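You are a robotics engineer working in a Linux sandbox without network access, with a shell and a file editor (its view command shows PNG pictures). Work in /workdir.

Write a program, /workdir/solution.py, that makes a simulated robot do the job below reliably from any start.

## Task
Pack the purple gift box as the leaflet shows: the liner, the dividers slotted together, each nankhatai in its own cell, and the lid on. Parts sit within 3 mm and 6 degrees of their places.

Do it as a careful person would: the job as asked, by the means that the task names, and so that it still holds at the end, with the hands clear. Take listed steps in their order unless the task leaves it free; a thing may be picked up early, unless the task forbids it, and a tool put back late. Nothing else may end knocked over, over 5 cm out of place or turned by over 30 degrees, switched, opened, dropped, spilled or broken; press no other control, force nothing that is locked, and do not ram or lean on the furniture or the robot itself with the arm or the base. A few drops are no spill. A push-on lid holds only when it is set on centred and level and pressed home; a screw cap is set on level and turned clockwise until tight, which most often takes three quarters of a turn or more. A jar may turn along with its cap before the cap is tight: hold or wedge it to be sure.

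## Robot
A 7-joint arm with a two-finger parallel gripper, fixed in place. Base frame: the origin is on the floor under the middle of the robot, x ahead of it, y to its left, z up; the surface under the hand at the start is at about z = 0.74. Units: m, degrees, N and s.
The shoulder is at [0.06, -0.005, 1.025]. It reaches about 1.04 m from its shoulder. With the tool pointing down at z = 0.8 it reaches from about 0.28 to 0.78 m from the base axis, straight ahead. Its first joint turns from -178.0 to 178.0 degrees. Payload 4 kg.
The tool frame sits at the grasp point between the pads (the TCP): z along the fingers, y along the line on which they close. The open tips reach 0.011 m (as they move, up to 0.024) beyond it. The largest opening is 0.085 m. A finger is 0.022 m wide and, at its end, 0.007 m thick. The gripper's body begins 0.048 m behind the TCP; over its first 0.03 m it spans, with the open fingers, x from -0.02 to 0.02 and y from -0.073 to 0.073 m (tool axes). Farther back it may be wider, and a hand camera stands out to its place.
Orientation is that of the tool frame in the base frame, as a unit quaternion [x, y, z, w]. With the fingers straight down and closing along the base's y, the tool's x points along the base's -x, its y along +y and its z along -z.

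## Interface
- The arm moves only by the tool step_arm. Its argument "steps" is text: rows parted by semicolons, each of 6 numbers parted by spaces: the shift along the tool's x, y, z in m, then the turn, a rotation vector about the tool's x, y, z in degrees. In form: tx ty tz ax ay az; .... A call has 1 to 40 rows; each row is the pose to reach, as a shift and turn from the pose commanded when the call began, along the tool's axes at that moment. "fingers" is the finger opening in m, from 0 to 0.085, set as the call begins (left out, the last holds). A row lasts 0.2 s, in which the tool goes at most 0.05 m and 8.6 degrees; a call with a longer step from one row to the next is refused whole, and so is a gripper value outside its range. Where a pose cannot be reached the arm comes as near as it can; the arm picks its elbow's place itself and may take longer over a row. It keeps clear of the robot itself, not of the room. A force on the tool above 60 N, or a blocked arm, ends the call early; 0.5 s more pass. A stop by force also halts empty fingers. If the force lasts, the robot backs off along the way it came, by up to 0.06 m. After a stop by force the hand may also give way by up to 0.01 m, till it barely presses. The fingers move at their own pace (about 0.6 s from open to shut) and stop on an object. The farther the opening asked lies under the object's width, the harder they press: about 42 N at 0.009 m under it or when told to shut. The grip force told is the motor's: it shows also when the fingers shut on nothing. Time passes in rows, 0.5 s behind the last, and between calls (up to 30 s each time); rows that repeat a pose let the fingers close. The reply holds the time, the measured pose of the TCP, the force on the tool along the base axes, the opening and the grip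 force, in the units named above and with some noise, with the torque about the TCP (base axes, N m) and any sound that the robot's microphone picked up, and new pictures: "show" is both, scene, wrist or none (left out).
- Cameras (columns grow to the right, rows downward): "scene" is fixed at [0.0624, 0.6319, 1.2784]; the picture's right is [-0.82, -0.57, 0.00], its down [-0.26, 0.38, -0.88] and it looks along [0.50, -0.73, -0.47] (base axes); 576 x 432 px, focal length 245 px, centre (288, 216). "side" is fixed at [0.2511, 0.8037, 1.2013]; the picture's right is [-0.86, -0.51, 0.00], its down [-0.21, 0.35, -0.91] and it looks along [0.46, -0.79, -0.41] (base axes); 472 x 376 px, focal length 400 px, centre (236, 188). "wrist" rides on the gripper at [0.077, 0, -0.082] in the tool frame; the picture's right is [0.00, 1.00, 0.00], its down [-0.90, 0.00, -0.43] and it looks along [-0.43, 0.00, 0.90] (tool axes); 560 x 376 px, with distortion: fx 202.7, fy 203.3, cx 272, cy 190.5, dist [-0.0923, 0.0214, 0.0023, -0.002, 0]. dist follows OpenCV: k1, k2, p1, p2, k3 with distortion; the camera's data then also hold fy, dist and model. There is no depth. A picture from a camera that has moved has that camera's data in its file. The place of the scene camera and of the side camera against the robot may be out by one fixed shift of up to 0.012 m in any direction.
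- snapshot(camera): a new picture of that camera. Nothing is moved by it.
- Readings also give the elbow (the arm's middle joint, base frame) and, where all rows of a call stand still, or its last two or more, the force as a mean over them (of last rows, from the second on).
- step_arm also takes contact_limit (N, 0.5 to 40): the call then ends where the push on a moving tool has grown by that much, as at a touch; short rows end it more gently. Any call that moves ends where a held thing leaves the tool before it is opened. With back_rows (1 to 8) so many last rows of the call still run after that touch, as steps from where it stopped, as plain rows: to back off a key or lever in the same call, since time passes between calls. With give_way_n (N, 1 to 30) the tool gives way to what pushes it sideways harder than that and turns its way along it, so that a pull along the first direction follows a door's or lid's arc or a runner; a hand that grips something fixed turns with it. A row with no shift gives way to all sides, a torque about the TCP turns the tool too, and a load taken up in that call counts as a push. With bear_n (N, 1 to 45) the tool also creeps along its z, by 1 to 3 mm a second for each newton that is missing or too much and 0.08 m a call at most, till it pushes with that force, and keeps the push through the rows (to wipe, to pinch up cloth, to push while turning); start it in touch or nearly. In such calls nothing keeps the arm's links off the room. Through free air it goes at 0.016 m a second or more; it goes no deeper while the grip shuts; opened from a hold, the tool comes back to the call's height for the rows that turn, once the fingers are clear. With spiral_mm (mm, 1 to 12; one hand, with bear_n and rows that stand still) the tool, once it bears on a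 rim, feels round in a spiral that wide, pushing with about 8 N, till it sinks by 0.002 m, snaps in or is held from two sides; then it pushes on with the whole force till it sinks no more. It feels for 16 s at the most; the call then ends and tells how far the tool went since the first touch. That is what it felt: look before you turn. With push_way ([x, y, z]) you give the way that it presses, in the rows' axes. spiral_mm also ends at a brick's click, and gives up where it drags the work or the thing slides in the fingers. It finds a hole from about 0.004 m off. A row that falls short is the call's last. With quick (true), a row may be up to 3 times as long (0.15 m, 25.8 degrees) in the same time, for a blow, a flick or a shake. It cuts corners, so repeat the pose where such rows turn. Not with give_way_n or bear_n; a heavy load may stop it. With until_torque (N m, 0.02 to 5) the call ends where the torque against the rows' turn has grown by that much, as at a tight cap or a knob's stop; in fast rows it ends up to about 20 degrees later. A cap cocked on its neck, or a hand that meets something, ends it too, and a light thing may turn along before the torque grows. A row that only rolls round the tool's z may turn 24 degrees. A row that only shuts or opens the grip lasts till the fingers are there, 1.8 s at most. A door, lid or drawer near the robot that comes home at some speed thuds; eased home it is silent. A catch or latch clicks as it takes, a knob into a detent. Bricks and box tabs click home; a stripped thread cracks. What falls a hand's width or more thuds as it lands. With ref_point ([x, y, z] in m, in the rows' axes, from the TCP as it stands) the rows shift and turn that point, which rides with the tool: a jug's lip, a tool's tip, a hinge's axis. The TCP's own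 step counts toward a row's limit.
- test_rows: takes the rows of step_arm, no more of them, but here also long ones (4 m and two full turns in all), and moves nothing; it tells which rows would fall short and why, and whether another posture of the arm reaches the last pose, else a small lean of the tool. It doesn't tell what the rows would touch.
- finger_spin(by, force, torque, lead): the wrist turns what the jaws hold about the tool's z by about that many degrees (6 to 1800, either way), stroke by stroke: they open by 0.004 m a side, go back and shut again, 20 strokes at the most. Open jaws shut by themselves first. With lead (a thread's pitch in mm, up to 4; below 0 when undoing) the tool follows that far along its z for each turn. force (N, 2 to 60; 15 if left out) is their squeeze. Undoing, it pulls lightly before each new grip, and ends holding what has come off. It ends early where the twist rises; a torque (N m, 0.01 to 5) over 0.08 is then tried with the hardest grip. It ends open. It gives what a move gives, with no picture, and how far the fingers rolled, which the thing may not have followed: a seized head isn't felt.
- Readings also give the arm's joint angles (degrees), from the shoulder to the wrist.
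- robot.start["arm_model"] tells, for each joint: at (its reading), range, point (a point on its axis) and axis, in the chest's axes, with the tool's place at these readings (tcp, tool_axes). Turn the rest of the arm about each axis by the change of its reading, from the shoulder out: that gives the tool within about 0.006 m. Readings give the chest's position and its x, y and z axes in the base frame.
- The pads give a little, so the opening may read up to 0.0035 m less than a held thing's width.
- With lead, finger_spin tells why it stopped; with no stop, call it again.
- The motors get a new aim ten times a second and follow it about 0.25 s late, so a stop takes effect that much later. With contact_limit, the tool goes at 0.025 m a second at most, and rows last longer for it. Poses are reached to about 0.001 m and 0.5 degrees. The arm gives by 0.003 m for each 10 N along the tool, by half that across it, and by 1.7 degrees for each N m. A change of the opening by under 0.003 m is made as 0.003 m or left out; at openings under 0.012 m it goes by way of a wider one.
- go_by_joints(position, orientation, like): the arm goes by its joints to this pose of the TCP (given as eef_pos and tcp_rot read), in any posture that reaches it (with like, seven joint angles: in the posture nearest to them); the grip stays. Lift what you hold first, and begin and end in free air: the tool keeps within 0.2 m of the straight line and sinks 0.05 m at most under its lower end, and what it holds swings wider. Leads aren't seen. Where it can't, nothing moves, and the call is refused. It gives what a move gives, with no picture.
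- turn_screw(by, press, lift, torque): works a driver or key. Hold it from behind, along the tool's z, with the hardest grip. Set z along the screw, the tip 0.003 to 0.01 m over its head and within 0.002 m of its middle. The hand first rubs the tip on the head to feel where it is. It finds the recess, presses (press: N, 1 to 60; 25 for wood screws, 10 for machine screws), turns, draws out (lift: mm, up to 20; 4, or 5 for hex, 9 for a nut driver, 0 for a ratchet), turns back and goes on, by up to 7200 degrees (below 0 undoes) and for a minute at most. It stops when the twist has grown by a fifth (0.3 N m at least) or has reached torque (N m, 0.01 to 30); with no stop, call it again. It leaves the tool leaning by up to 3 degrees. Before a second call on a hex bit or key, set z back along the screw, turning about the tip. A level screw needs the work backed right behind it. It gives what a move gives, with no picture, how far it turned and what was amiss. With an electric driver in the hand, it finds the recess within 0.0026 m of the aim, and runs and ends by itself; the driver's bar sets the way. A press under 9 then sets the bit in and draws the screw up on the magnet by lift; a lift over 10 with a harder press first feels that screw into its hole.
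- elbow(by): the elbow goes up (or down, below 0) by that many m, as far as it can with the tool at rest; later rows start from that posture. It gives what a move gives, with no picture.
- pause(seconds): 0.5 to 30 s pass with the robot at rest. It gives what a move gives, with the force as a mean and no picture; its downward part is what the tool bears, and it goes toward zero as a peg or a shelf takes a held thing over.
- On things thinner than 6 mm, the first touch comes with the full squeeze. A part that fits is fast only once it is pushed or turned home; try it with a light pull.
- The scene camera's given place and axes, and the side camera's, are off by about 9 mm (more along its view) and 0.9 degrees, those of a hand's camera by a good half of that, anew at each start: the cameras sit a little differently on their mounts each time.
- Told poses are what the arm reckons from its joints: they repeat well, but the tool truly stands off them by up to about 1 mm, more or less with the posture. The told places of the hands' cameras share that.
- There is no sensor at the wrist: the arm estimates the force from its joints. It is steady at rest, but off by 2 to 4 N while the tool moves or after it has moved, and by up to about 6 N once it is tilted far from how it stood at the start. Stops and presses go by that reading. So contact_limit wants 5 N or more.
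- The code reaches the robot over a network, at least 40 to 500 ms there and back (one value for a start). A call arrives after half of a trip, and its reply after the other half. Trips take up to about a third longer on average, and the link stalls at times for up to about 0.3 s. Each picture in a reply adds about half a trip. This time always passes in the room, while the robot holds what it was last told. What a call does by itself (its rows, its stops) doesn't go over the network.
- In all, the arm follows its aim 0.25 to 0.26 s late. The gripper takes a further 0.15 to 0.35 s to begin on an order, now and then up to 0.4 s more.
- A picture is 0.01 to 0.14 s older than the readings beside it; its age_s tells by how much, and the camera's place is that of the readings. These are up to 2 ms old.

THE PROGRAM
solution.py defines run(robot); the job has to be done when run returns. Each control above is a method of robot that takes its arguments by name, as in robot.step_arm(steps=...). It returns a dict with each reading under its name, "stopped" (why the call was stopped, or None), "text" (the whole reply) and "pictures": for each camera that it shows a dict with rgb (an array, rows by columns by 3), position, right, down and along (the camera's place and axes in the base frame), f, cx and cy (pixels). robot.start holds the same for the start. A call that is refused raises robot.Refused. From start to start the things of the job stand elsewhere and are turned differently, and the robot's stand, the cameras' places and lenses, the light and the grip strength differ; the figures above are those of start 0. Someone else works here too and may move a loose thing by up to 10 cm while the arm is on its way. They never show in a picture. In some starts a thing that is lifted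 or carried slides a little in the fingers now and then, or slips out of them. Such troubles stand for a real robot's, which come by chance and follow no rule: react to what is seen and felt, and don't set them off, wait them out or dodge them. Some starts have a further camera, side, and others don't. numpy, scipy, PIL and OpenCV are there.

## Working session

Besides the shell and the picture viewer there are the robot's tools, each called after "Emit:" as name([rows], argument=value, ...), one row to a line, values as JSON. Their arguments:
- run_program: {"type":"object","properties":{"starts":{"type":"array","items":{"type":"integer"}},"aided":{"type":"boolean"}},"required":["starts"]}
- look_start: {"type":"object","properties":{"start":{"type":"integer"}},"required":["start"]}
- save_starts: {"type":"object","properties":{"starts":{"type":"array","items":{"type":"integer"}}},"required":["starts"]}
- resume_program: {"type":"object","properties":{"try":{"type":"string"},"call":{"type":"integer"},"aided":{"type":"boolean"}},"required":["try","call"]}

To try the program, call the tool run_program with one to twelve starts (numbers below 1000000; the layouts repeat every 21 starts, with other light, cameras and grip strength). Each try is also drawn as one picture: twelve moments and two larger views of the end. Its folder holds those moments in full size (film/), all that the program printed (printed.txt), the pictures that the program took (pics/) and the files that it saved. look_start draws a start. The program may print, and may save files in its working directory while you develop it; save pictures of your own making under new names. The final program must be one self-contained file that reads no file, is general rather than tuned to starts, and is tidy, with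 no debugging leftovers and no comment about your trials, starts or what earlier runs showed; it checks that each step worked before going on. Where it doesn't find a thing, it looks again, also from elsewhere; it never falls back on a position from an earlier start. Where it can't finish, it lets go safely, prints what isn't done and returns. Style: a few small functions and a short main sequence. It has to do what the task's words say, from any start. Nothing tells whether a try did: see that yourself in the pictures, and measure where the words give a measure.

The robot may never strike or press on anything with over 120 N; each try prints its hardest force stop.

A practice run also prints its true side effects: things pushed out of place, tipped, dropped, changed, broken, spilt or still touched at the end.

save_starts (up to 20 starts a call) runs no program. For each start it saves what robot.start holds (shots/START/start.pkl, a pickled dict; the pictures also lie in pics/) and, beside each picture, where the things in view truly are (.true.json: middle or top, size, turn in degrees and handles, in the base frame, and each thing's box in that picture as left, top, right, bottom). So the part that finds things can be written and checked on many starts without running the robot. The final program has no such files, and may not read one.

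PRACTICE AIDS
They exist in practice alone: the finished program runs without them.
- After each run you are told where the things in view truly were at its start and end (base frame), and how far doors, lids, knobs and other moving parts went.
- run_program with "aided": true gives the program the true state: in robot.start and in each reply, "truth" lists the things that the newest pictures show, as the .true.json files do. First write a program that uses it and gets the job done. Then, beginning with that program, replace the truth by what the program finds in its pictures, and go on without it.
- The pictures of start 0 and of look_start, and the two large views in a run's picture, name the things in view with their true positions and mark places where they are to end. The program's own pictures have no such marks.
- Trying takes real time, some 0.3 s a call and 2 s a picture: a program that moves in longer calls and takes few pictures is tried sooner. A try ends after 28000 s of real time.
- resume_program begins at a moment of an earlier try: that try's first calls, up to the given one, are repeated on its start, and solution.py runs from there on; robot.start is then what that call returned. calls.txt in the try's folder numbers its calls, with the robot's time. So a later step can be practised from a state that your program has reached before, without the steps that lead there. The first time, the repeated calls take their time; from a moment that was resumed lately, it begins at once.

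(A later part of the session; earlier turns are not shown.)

```bash
cd /workdir && ls && wc -l src/*.py && cat src/b_view.py src/g_cakes.py
```

```text
__pycache__
dev
pics
runs
shots
show.py
solution.py
src
start0
v
  142 src/a_geom.py
  163 src/b_view.py
  171 src/c_edges.py
  162 src/d_arm.py
  237 src/e_bench.py
  250 src/f_parts.py
  239 src/f_strays.py
  293 src/g_cakes.py
   42 src/h_main.py
 1699 total


# ---------------------------------------------------------------- pictures
class Eye:
    """The hand camera's mount and white balance, both refined while the job runs."""

    def __init__(self):
        self.told = self.mount = pose((0.077, 0, -0.0817), (0, -25.5, 0)) @ pose(turn=(0, 0, 90))
        self.white = np.ones(3, np.float32)


def tool_of(reply):
    return pose(reply['eef_pos'], Rotation.from_quat(reply['tcp_rot']).as_rotvec(degrees=True))


def camera_of(picture):
    axes = np.c_[picture['right'], picture['down'], picture['along']]
    return pose(picture['position'], Rotation.from_matrix(axes).as_rotvec(degrees=True))


def chroma(rgb):
    """Log ratios red/green and blue/green, and the log of green."""
    logs = np.log(rgb + 6)
    return logs[..., 0] - logs[..., 1], logs[..., 2] - logs[..., 1], logs[..., 1]


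class View:
    """A picture of the hand camera, with the tool's pose."""

    def __init__(self, reply, eye):
        self.picture, self.eye = reply['pictures']['wrist'], eye
        self.raw = self.picture['rgb'].astype(np.float32)
        self.gap = reply['finger_gap']
        self.reading = tool_of(reply)

    @property
    def tool(self):
        T = camera_of(self.picture) @ inv(self.eye.told)  # the camera's axes are told more finely
        T[:3, 3] = self.reading[:3, 3]
        return T

    @property
    def camera(self):
        return self.tool @ self.eye.mount

    @property
    def rgb(self):
        return (self.raw + 6) * self.eye.white - 6

    def pixels(self, local):
        """Pixels of points given in the camera's frame; far outside for those behind it."""
        p = self.picture
        depth = np.maximum(local[..., 2], 1e-3)
        x, y = local[..., 0] / depth, local[..., 1] / depth
        k1, k2, p1, p2, k3 = p.get('dist', np.zeros(5))
        r = x * x + y * y
        s = 1 + r * (k1 + r * (k2 + r * k3))
        return np.stack([p['cx'] + p['f'] * (x * s + 2 * p1 * x * y + p2 * (r + 2 * x * x)),
                         p['cy'] + p.get('fy', p['f']) * (y * s + p1 * (r + 2 * y * y) + 2 * p2 * x * y)], -1)

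    def project(self, points):
        return self.pixels(at(inv(self.camera), points))

    def framed(self, points, border=4):
        uv = self.project(points)
        return np.all((uv > border) & (uv < np.array(self.raw.shape[1::-1]) - 1 - border), -1)

    def sees(self, points, screens=(), border=4):
        """Which points are in the picture and hidden neither by the hand nor by screens (pose, blocks, margin)."""
        seen = self.framed(points, border)
        for T, blocks, margin in [(self.tool, hand_blocks(self.gap), 0.002), *screens]:
            seen[seen] = ~shadowed(self.camera[:3, 3], points[seen], T, blocks, margin)
        return seen

    def hand_mask(self):
        """The pixels that the hand covers, and the picture's border."""
        mask = np.ones(self.raw.shape[:2], np.uint8)
        mask[2:-2, 2:-2] = 0
        for block in hand_blocks(self.gap):
            points = at(self.tool, np.stack(np.meshgrid(*np.linspace(*block, 6).T), -1).reshape(-1, 3))
            if (near := self.framed(points, -60)).any():
                cv2.fillConvexPoly(mask, cv2.convexHull(np.int32(self.project(points[near]))), 1)
        return cv2.dilate(mask, np.ones((5, 5))) > 0

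    def sample(self, image, points):
        uv = np.clip(self.project(points), -9, 9999).astype(np.float32)
        return cv2.remap(image, uv[..., 0], uv[..., 1], cv2.INTER_LINEAR, borderMode=cv2.BORDER_REPLICATE)

    def tones(self, blur):
        """The picture's chroma, its light as against the table's, and where the table shows."""
        a, b, light = chroma(np.maximum(cv2.GaussianBlur(self.rgb, (0, 0), blur), 0))
        table = (np.hypot(a + 0.15, b + 0.07) < 0.1) & (a < -0.07) & (light > 3.5)
        return a, b, light - (np.median(light[table]) if table.sum() > 2000 else 4.8), table

    def colours(self):
        """Masks of the colours that the things have."""
        a, b, light, table = self.tones(0.8)
        return dict(
            table=table,
            purple=(a > 0.15) & (b > 0.3 * a) & (light < -0.25),
            gold=(b < -0.35) & (a > -0.02) & (a < -0.3 * b),
            brass=(b < -0.2) & (a > -0.02),
            knob=(b < -0.8) & (a > 0.25),
            wood=(a > 0.1) & (b < -1.05 * a) & (b > -3 * a) & (b > -0.7),
            pistachio=(b < -0.3) & (a < -0.02),
            rose=(a > 0.2) & (b > -0.25 * a) & ((b < 0.3 * a) & (light > -0.7) | (a > 0.55) & (b < 0.45 * a)),
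            cocoa=(a > 0.14) & (b < -0.3 * a) & (b > -1.05 * a) & (light < -0.1))


def balance(eye, views):
    """Sets the white balance by the table top, the greenest of the large things."""
    a, b, light = chroma(np.concatenate([cv2.blur(v.raw, (5, 5))[::3, ::3] for v in views]))
    a, b = a[light > 3.8], b[light > 3.8]
    green = abs(a + b / 2 - np.percentile(a + b / 2, 8)) < 0.05
    eye.white = np.exp([-0.15 - np.median(a[green]), 0, -0.07 - np.median(b[green])]).astype(np.float32)


class Plan:
    """Colour masks of several views, laid over a level plane and seen from above."""

    def __init__(self, views, centre, half, height, step, screens=()):
        self.step = step
        ticks = np.arange(-half, half, step)
        x, y = np.meshgrid(centre[0] + ticks, centre[1] + ticks)
        self.points = np.dstack([x, y, np.full_like(x, height)])
        self.masks, total = {}, 1e-6
        for view in views:
            weight = view.sees(self.points, screens) / norm(self.points - view.camera[:3, 3]) ** 6
            total = total + weight
            for name, mask in view.colours().items():
                self.masks[name] = self.masks.get(name, 0) + weight * view.sample(mask.astype(np.float32), self.points)
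        self.masks = {name: (mask / total).astype(np.float32) for name, mask in self.masks.items()}
        self.seen = (total > 1e-5).astype(np.float32)

    def rectangle(self, terms, size):
        """The level pose and score of the best match. A term is (image, from, to, weight): the image's mean
        over the band between these two distances outside the rectangle's outline."""
        n = int(np.hypot(*size[:2]) / 2 / self.step) + 8
        x, y = np.meshgrid(*[np.arange(-n, n + 1) * self.step] * 2)
        best = (None, -np.inf)
        for yaw in range(0, 180, 3):
            c, s = np.cos(np.radians(yaw)), np.sin(np.radians(yaw))
            out = np.maximum(abs(c * x + s * y) - size[0] / 2, abs(c * y - s * x) - size[1] / 2)
            score = 0
            for image, lo, hi, weight in terms:
                band = ((out > lo) & (out <= hi)).astype(np.float32)
                score = score + weight * cv2.filter2D(image, -1, band / band.sum(), borderType=cv2.BORDER_CONSTANT)
            i = np.unravel_index(score.argmax(), score.shape)
            if score[i] > best[1]:
                best = (level((*self.points[i][:2], TABLE), yaw), score[i])
        return best

    def find(self, name):
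        m = self.masks
        size, least, terms = {
            'box': (BOX, 0.7, [(m['purple'], -1, 0, 1), (m['purple'], 0.004, 0.016, -0.5), (m['knob'], -1, -0.06, -3)]),
            'lid': (LID, 0.9, [(m['purple'], -0.05, 0, 1), (m['purple'], 0.004, 0.016, -0.5), (m['knob'], -1, -0.06, 2)]),
            'liner': (LINER, 0.5, [(m['brass'], -0.007, 0.004, 1), (m['brass'], -1, -0.025, -1)]),
            'rack': (RACK, 0.4, [(m['wood'], -1, 0, 1), (m['wood'], 0.004, 0.016, -1), (m['table'], 0.004, 0.016, 0.2)]),
        }[name]
        T, score = self.rectangle(terms, size)
        print('   find', name, '%.2f' % score)  #D
        return T if score > least else None


# ---------------------------------------------------------------- finding the nankhatai
FLAVOURS = ('pistachio', 'rose', 'cocoa')
FLOWER = dict(pistachio=(-1, 0, 0), rose=(0, -1, 0), cocoa=(0, 0, 1))  # how the flower on top stands out
GRAIN = 0.00025  # the pixel size of a straightened picture of it


class Cake:
    def __init__(self, flavour, p):
        self.flavour, self.p = flavour, p


def ring(step, inner, outer):
    """An averaging kernel."""
    ticks = np.arange(-round(outer / step), round(outer / step) + 1) * step
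    r = np.hypot(*np.meshgrid(ticks, ticks))
    kernel = ((r >= inner) & (r < outer)).astype(np.float32)
    return kernel / kernel.sum()


def spot_cakes(plan):
    """Round patches of the three colours, as cakes on the table or on the tray."""
    def mean(mask, inner, outer):
        return cv2.filter2D(plan.masks[mask], -1, ring(plan.step, inner, outer))

    scores = np.array([mean(f, 0, 0.018) - mean(f, 0.025, 0.031) for f in FLAVOURS])
    best, table, cakes = scores.max(0), mean('table', 0.03, 0.042), []
    while best.max() > 0.45:
        i = np.unravel_index(best.argmax(), best.shape)
        cakes.append(Cake(FLAVOURS[scores[:, i[0], i[1]].argmax()], np.r_[plan.points[i][:2], TABLE + FLOOR * (table[i] < 0.35)]))
        cakes[-1].score = best[i], table[i]  #D
        best[norm(plan.points - plan.points[i]) < 0.035] = 0
    return cakes


def fine_detail(image):
    return cv2.GaussianBlur(image, (0, 0), 2) - cv2.GaussianBlur(image, (0, 0), 10)


@cache
def flower_models():
    """A dot with five round it, at all its turns."""
    grid = np.dstack(np.meshgrid(*[np.arange(-60, 61) * GRAIN] * 2))
    models = []
    for turn in range(0, 72, 9):
        dots = [(0, 0)] + [at(level((0, 0, 0), turn + 72 * i), (0.0042, 0, 0))[:2] for i in range(5)]
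        model = np.min([norm(grid - dot) for dot in dots], 0) < 0.00145
        models.append(fine_detail(cv2.GaussianBlur(model.astype(np.float32), (0, 0), 1.2))[30:-30, 30:-30])
    return models


def flower(view, flavour, top, reach=0.008):
    """Where the flower on a cake shows, level with top and within reach of it; None if it does not."""
    ticks = np.arange(-round(reach / GRAIN) - 30, round(reach / GRAIN) + 31) * GRAIN
    points = top + np.dstack([*np.meshgrid(ticks, ticks), np.zeros((len(ticks),) * 2)])
    image = fine_detail(view.sample(np.log(np.maximum(view.rgb, 0) + 6) @ np.float32(FLOWER[flavour]), points))
    score = np.max([cv2.matchTemplate(image, model, cv2.TM_CCOEFF_NORMED) for model in flower_models()], 0)
    i = np.unravel_index(score.argmax(), score.shape)
    found = points[i[0] + 30, i[1] + 30]
    flower.score = score[i]  #D
    return found if score[i] > 0.6 and view.framed(found[None])[0] else None


def list_cakes(bench, views, centre, half):
    """Brings the list of loose cakes up to date with what these views show."""
    plan = bench.plan(views, centre, half, TABLE + 0.022, 0.003)
    seen = cv2.erode(plan.seen, np.ones((17, 17)), borderValue=0)

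    def in_sight(cake):
        j, i = np.round((cake.p[:2] - plan.points[0, 0, :2]) / plan.step).astype(int)
        return 0 <= min(i, j) and max(i, j) < len(seen) and seen[i, j]

    def loose(cake):
        return np.any(abs(at(inv(bench.where['box']), cake.p))[:2] > np.array(BOX[:2]) / 2)

    bench.cakes = [c for c in bench.cakes if not in_sight(c)] + [c for c in spot_cakes(plan) if in_sight(c) and loose(c)]


def triangulate(sightings, guess):
    """The point nearest to the rays (view, point), held loosely to the guessed height."""
    A, b = [0.1 * UP[None]], [0.1 * guess[2:]]
    for view, point in sightings:
        way = point - view.camera[:3, 3]
        across = np.eye(3) - np.outer(way, way) / (way @ way)
        A, b = A + [across], b + [across @ point]
    return np.linalg.lstsq(np.concatenate(A), np.concatenate(b), rcond=None)[0]


# ---------------------------------------------------------------- packing the nankhatai
CAKE_OPEN, CAKE_LOOSE = 0.056, 0.047
CAKE_HOLDS = (0.0408, 0.0406, 0.0404, 0.0402, 0.04)
CAKE_HOVER = 0.036


def cake_grip(p, heading, lean):
    return hand(p + 0.016 * UP, heading, lean) @ pose((0.0057 * np.sin(np.radians(lean)), 0, 0.004 - tip_of(CAKE[0])))


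def clutter(view, cake):
    """A function that tells how high the cloth or the tray's rim may stand under given points."""
    a, b, _ = chroma(cv2.GaussianBlur(view.rgb, (0, 0), 1))
    colours = view.colours()
    other = ~(colours['table'] | colours['pistachio'] | colours['rose'] | colours['purple'])
    heights = (other * np.where(b - a < -0.15, 0.05, 0.017)).astype(np.float32)

    def under(points):
        low = points * (1, 1, 0) + (TABLE + 0.015) * UP
        known = view.sees(low) & (norm(low[:, :2] - cake.p[:2]) > 0.027)
        return TABLE + view.sample(heights, low[None])[0] * known
    return under


def set_downs(bench, relief, p, lean, spare):
    """Tool poses that let a cake go over p, as low as the fingers allow, with their costs."""
    arm, points = bench.arm, hand_points(CAKE_LOOSE)
    for heading in yaw_of(bench.where['liner']) + np.arange(0, 360, 15):
        T = cake_grip(p, heading, lean)
        if (arm.reaches(T, raised(T, CAKE_HOVER), reach=REACH + 0.008 - spare)
                and bench.off_leaflet(at(T, points)).min() > 0.006 + spare):
            drop = max(0.0, relief.rise(at(T, points), 2) + 0.002)
            yield 1000 * drop + 0.03 * abs(arm.split(T)[3]) + 0.3 * bench.whim(), heading, drop


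def pick_ups(bench, relief, cake, lean, under):
    """Headings for taking a cake, with costs that grow as the room round the hand shrinks."""
    arm, points = bench.arm, hand_points(CAKE_OPEN)
    for turn in range(-120, 121, 8):
        T = cake_grip(cake.p, arm.bearing(cake.p) + turn, lean)
        if arm.reaches(T, raised(T, 0.04)):
            world = at(T, points)
            low, room = world[world[:, 2] < TABLE + 0.055], bench.off_leaflet(world).min()
            tight = [relief.rise(low, margin) > -0.002 for margin in (2, 5, 9)]
            if room > 0.004 and not tight[0]:
                near = np.concatenate([low, cake.p + (low - cake.p) * (1.2, 1.2, 1)])
                soft = np.mean(np.maximum(under(near) - near[:, 2], 0))
                cost = 10 * sum(tight) + 1500 * max(0.0, 0.02 - room) + 3000 * soft + 0.03 * abs(turn)
                yield cost + bench.whim(), arm.bearing(cake.p) + turn


def plan_cake(bench, cake, place, view):
    """The lean, and the headings for taking the cake and for setting it down; None if there is no way."""
    here, there, under = Relief(bench, cake.p, cake), Relief(bench, place, cake), clutter(view, cake)
    best = (np.inf,)
    for lean in range(0, 73, 4):
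        if 0.4 * lean < best[0]:
            up = min(pick_ups(bench, here, cake, lean, under), default=None)
            down = up and min(set_downs(bench, there, place, lean, 0.007), default=None)
            if down:
                best = min(best, (0.4 * lean + up[0] + down[0], lean, up[1], down[1]))
    print('   plan', np.array(best))  #D
    return best[1:] or None


def find_cake(bench, flavour, near):
    """Looks closely at the loose cake of this flavour that is nearest to a point. Gives it with the view."""
    overviews, view, looked_at = bench.overviews(), None, np.full(3, np.inf)
    for _ in range(10):
        cake = min((c for c in bench.cakes if c.flavour == flavour), key=lambda c: norm(c.p - near), default=None)
        if cake is None:
            if not (views := next(overviews, None)):
                break
            list_cakes(bench, views, (0.6, 0.15), 0.7)
        elif norm(cake.p - looked_at) > 0.04:
            looked_at, view = cake.p, bench.look_at(cake.p, 0.11)
            list_cakes(bench, [view], cake.p, 0.2)
            if not any(c.flavour == flavour and norm(c.p - cake.p) < 0.015 for c in bench.cakes): print('   NOTE gone from', cake.p)  #D
        elif (top := flower(view, flavour, cake.p + CAKE[2] * UP)) is not None:
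            print('   cake', looked_at, cake.p, getattr(cake, 'score', 0), flower.score, top)  #D
            cake.p = top - CAKE[2] * UP
            return cake, view
        else:
            print('   NOTE no flower', cake.p, flower.score)  #D
            bench.cakes.remove(cake)
    raise Trouble(f'no {flavour} nankhatai is to be seen')


def close_gently(arm):
    """Closes a little farther each time, until the fingers just press. A firm grip would dent a cake."""
    for opening in CAKE_HOLDS:
        arm.grip(opening)
        print('   close', opening, arm.gap, arm.reply['finger_force'])  #D
        if arm.reply['finger_force'] > 0.95:
            return
        arm.grip(CAKE_OPEN)
    raise Trouble('the fingers missed it')


def take_cake(bench, cake, first, heading, lean):
    """Picks a cake up. Gives where its top is in the tool frame."""
    arm, top = bench.arm, cake.p + CAKE[2] * UP
    second = bench.look(raised(cake_grip(cake.p, heading, lean), 0.04), fingers=CAKE_OPEN)
    again = flower(second, cake.flavour, top)
    print('   again', flower.score, again is not None and (again - top) * 1e3)  #D
    if again is None:
        raise Trouble('it is no longer where it was')
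    top = triangulate([(first, top), (second, again)], top) if norm(again - top) < 0.003 else again
    grasp = cake_grip(top - CAKE[2] * UP, heading, lean)
    arm.move(raised(grasp, 0.02))
    if not arm.lower(grasp, 6):
        raise Trouble('the fingers met something')
    before = top  #D
    close_gently(arm)
    if (top := flower(arm.look(rest=1), cake.flavour, top)) is None:
        raise Trouble('it does not sit in the fingers as it should')
    print('   gap', arm.gap, arm.reply['finger_force'], flower.score, (top - before) @ arm.tool[:3, :3] * 1e3)  #D
    held = at(inv(arm.tool), top) * (1, 0, 1)
    arm.load, bench.refuge = at(inv(arm.tool), top + corners(CAKE) - CAKE[2] * UP), arm.aim
    arm.rise(0.03, pace=0.015)
    return held


def set_cake(bench, cake, place, held, lean):
    """Lets the cake in the hand go over a place."""
    arm = bench.arm
    options = [(cost + 0.1 * abs(wrap(heading - yaw_of(arm.aim))), heading, drop)
               for cost, heading, drop in set_downs(bench, Relief(bench, place, cake), place, lean, 0)]
    if not options:
        raise Trouble('its place is out of reach')
    _, heading, drop = min(options)
    T = cake_grip(place, heading, lean)
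    T[:2, 3] += (place - at(T, held))[:2]
    bench.go(raised(T, drop + 0.016))
    arm.settle(raised(T, drop + 0.012), held[None])
    down = raised(arm.aim, -0.012)
    arm.lower(down, 6)
    print('   set', (at(arm.tool, held) - place) * 1e3, drop * 1e3)  #D
    if arm.tool[2, 3] > down[2, 3] + 0.003:
        raise Trouble('it met something on the way down')
    arm.release(CAKE_LOOSE)
    bench.cakes.remove(cake)
    arm.rise(0.03, pace=0.02)


def make_room(bench, cake):
    """Moves the loose cake nearest to this one out of the way."""
    other = min((c for c in bench.cakes if c is not cake), key=lambda c: norm(c.p - cake.p), default=None)
    if other is None or norm(other.p - cake.p) > 0.2:
        raise Trouble('the hand cannot get at it')
    p = bench.clearing[:3, 3]
    place = bench.bare_spot(bench.plan([bench.look_at(p, 0.26)], p, 0.25, TABLE), (0.1, 0.1), p)[:3, 3]
    other, view = find_cake(bench, other.flavour, other.p)
    if not (plan := plan_cake(bench, other, place, view)):
        raise Trouble('the hand cannot get at it')
    lean, heading, _ = plan
    set_cake(bench, other, place, take_cake(bench, other, view, heading, lean), lean)
    bench.cakes.append(Cake(other.flavour, place))


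class Filling:
    """A cell and the flavour that belongs in it."""

    def __init__(self, flavour, row, column):
        self.name = f'{flavour} nankhatai in row {row + 1}, column {column + 1}'
        self.flavour, self.cell = flavour, np.array(((column - 1.5) * PITCH, (1 - row) * PITCH, 0))

    def place(self, bench):
        return at(bench.where['liner'], self.cell)

    def do(self, bench):
        cake, view = find_cake(bench, self.flavour, bench.arm.shoulder)
        while not (plan := plan_cake(bench, cake, self.place(bench), view)):
            make_room(bench, cake)
            cake, view = find_cake(bench, cake.flavour, cake.p)
        lean, heading, final = plan
        held = take_cake(bench, cake, view, heading, lean)
        for back in (0, 0.13):
            hover = raised(cake_grip(self.place(bench), final, lean), CAKE_HOVER) @ pose((0, 0, -back))
            view = bench.look(bench.arm.in_reach(hover))
            top = flower(view, self.flavour, at(view.tool, held))
            print('   in hand', flower.score, top is not None and (at(inv(view.tool), top) - held) * 1e3, bench.arm.gap, bench.arm.reply['finger_force'])  #D
            if top is None:
                if bench.arm.reply['finger_force'] < 0.35:
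                    bench.arm.unload()
                raise Trouble('it does not sit in the fingers as it should')
            screens = [(level(top - CAKE[2] * UP, 0), solid_blocks(CAKE), 0.002)]
            if bench.unmoved('liner', view, screens) or bench.track('liner', view, screens):
                return set_cake(bench, cake, self.place(bench), held, lean)
        raise Trouble('the box is not to be seen')

    def done(self, bench):
        view = bench.locate('liner')
        top = flower(view, self.flavour, self.place(bench) + CAKE[2] * UP)
        print('   landed', flower.score, top is not None and (at(inv(bench.where['liner']), top) - self.cell) * 1e3)  #D
        if top is None:
            return False
        if (off := norm((top - self.place(bench))[:2])) > 0.003:
            print(f'Not done: the {self.name} lies {1000 * off:.1f} mm off the middle of its cell.')
        bench.filled.append(self.cell)
        return True


LEAFLET_PATTERN = ('pcrp', 'rccr', 'prcp')  # the rows of cells from far to near, each from left to right
```

```bash
cd /workdir && cat dev/rl.py dev/ov.py dev/zoom.py dev/build.sh dev/ed.py && cat runs/043_start191/printed.txt | tail -30
```

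```text
import sys,glob,pickle,json,numpy as np,cv2
np.set_printoptions(precision=3,suppress=True,linewidth=200)
for f in sorted(glob.glob('/workdir/src/*.py')): exec(compile(open(f).read(),f,'exec'))
class Run:
    def __init__(s,name):
        s.d=sorted(glob.glob(f'/workdir/runs/{name}'))[-1]; s.log=pickle.load(open(s.d+'/log.pkl','rb'))
        calls=[i for i,l in enumerate(s.log) if 'wrist' in l[2]['pictures']]; s.files=dict(zip(calls,sorted(glob.glob(s.d+'/pics/*_wrist.png'))))
        try: s.fits=pickle.load(open(s.d+'/fits.pkl','rb'))
        except Exception: s.fits=[]
        s.eye=Eye(); st=s.log[-1][2].get('state')
        if st: s.eye.__dict__.update(st['eye'])
    def view(s,i):
        o=dict(s.log[i][2]); p=dict(o['pictures']['wrist']); p['rgb']=cv2.imread(s.files[i])[...,::-1]; o['pictures']=dict(wrist=p); return View(o,s.eye)
    def where(s,i): st=s.log[min(i+1,len(s.log)-1)][2]['state']; return st.get('bench',st)['where']
    def bench(s,i):
        st=s.log[min(i+1,len(s.log)-1)][2]['state']
        class R: pass
        rob=R(); rob.start=dict(s.log[0][2]); arm=Arm(rob); arm.eye=s.eye; arm.reply=s.log[i][2]; arm.aim=arm.tool; b=Bench(arm); import copy; b.__dict__.update(copy.deepcopy(st['bench']))
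        for c in st['cakes']: k=Cake(c['flavour'],c['p']); k.__dict__.update(c); b.cakes.append(k)
        return b
    def edges(s,es):
        out=[]
        for e in es: x=Edge.__new__(Edge); x.__dict__.update(e); out.append(x if 'slant' in e else Edge(x.points,x.along[0],x.across[0],x.channel,x.width,x.side[0]))
        return out
def canvas(v,k=2,gain=1.0): return cv2.resize(np.clip(v.raw[...,::-1]*gain,0,255).astype('u1'),None,fx=k,fy=k,interpolation=cv2.INTER_CUBIC)
def dots(im,uv,col,k=2,r=1):
    for p in np.reshape(uv,(-1,2)): cv2.circle(im,(int(round((p[0]+.5)*k-.5)),int(round((p[1]+.5)*k-.5))),r,col,-1)
def overlay(im,v,T,edges,screens=(),k=2):
    for e in edges:
        h=find_edge(v,T,e,1.5,screens)
        if h:
            p,uv,n,ok,_=h; pr=v.project(at(T,p)); good=ok&(abs(np.sum((pr-uv)*n,1))<0.8)
            dots(im,pr[good],(0,255,0),k); dots(im,pr[~good],(0,0,255),k)
def sheet(ims,cols,out='/workdir/v/a.png'):
    ims=list(ims)
    while len(ims)%cols: ims.append(np.zeros_like(ims[0]))
    cv2.imwrite(out,np.vstack([np.hstack(ims[i:i+cols]) for i in range(0,len(ims),cols)]))
exec(open('/workdir/dev/rl.py').read())
# ov.py cols scale run:call[:n] ...
cols,k=int(sys.argv[1]),float(sys.argv[2]); ims=[]
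for a in sys.argv[3:]:
    name,calls=a.split(':'); r=Run(name.replace('/','_start'))
    for c in map(int,calls.split(',')):
        v=r.view(c); im=canvas(v,k)
        for call,T0,T,sh,es,slack,screens in r.fits:
            if call==c: overlay(im,v,T,r.edges(es),screens,k)
        cv2.putText(im,f'{name}:{c}',(4,14),0,0.5,(0,0,255),1); ims.append(im)
sheet(ims,cols)
exec(open('/workdir/dev/rl.py').read())
# zoom.py scale x0 x1 y0 y1 cols run/start:calls ...
k=float(sys.argv[1]); x0,x1,y0,y1,cols=map(int,sys.argv[2:7]); ims=[]
for a in sys.argv[7:]:
    name,calls=a.split(':'); r=Run(name.replace('/','_start'))
    for c in map(int,calls.split(',')):
        im=cv2.resize(r.view(c).raw[y0:y1,x0:x1,::-1].astype('u1'),None,fx=k,fy=k,interpolation=cv2.INTER_CUBIC); cv2.putText(im,f'{name}:{c}',(4,14),0,0.45,(0,0,255),1); ims.append(im)
sheet(ims,cols)
#!/bin/bash
# build.sh [experiment file]: development build of solution.py
cd /workdir; cat src/*.py $1 dev/tail.py > solution.py; python3 -m py_compile solution.py
def sub(f, a, b, n=1):
    f='/workdir/src/'+f
    s=open(f).read(); assert s.count(a)>=1,(f,a); open(f,'w').write(s.replace(a,b) if n==0 else s.replace(a,b,n))
def cut(f, a, b, new):
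    """replaces from marker a up to (not including) marker b"""
    f='/workdir/src/'+f
    s=open(f).read(); i=s.index(a); j=s.index(b,i+1) if b else len(s); open(f,'w').write(s[:i]+new+s[j:])
```

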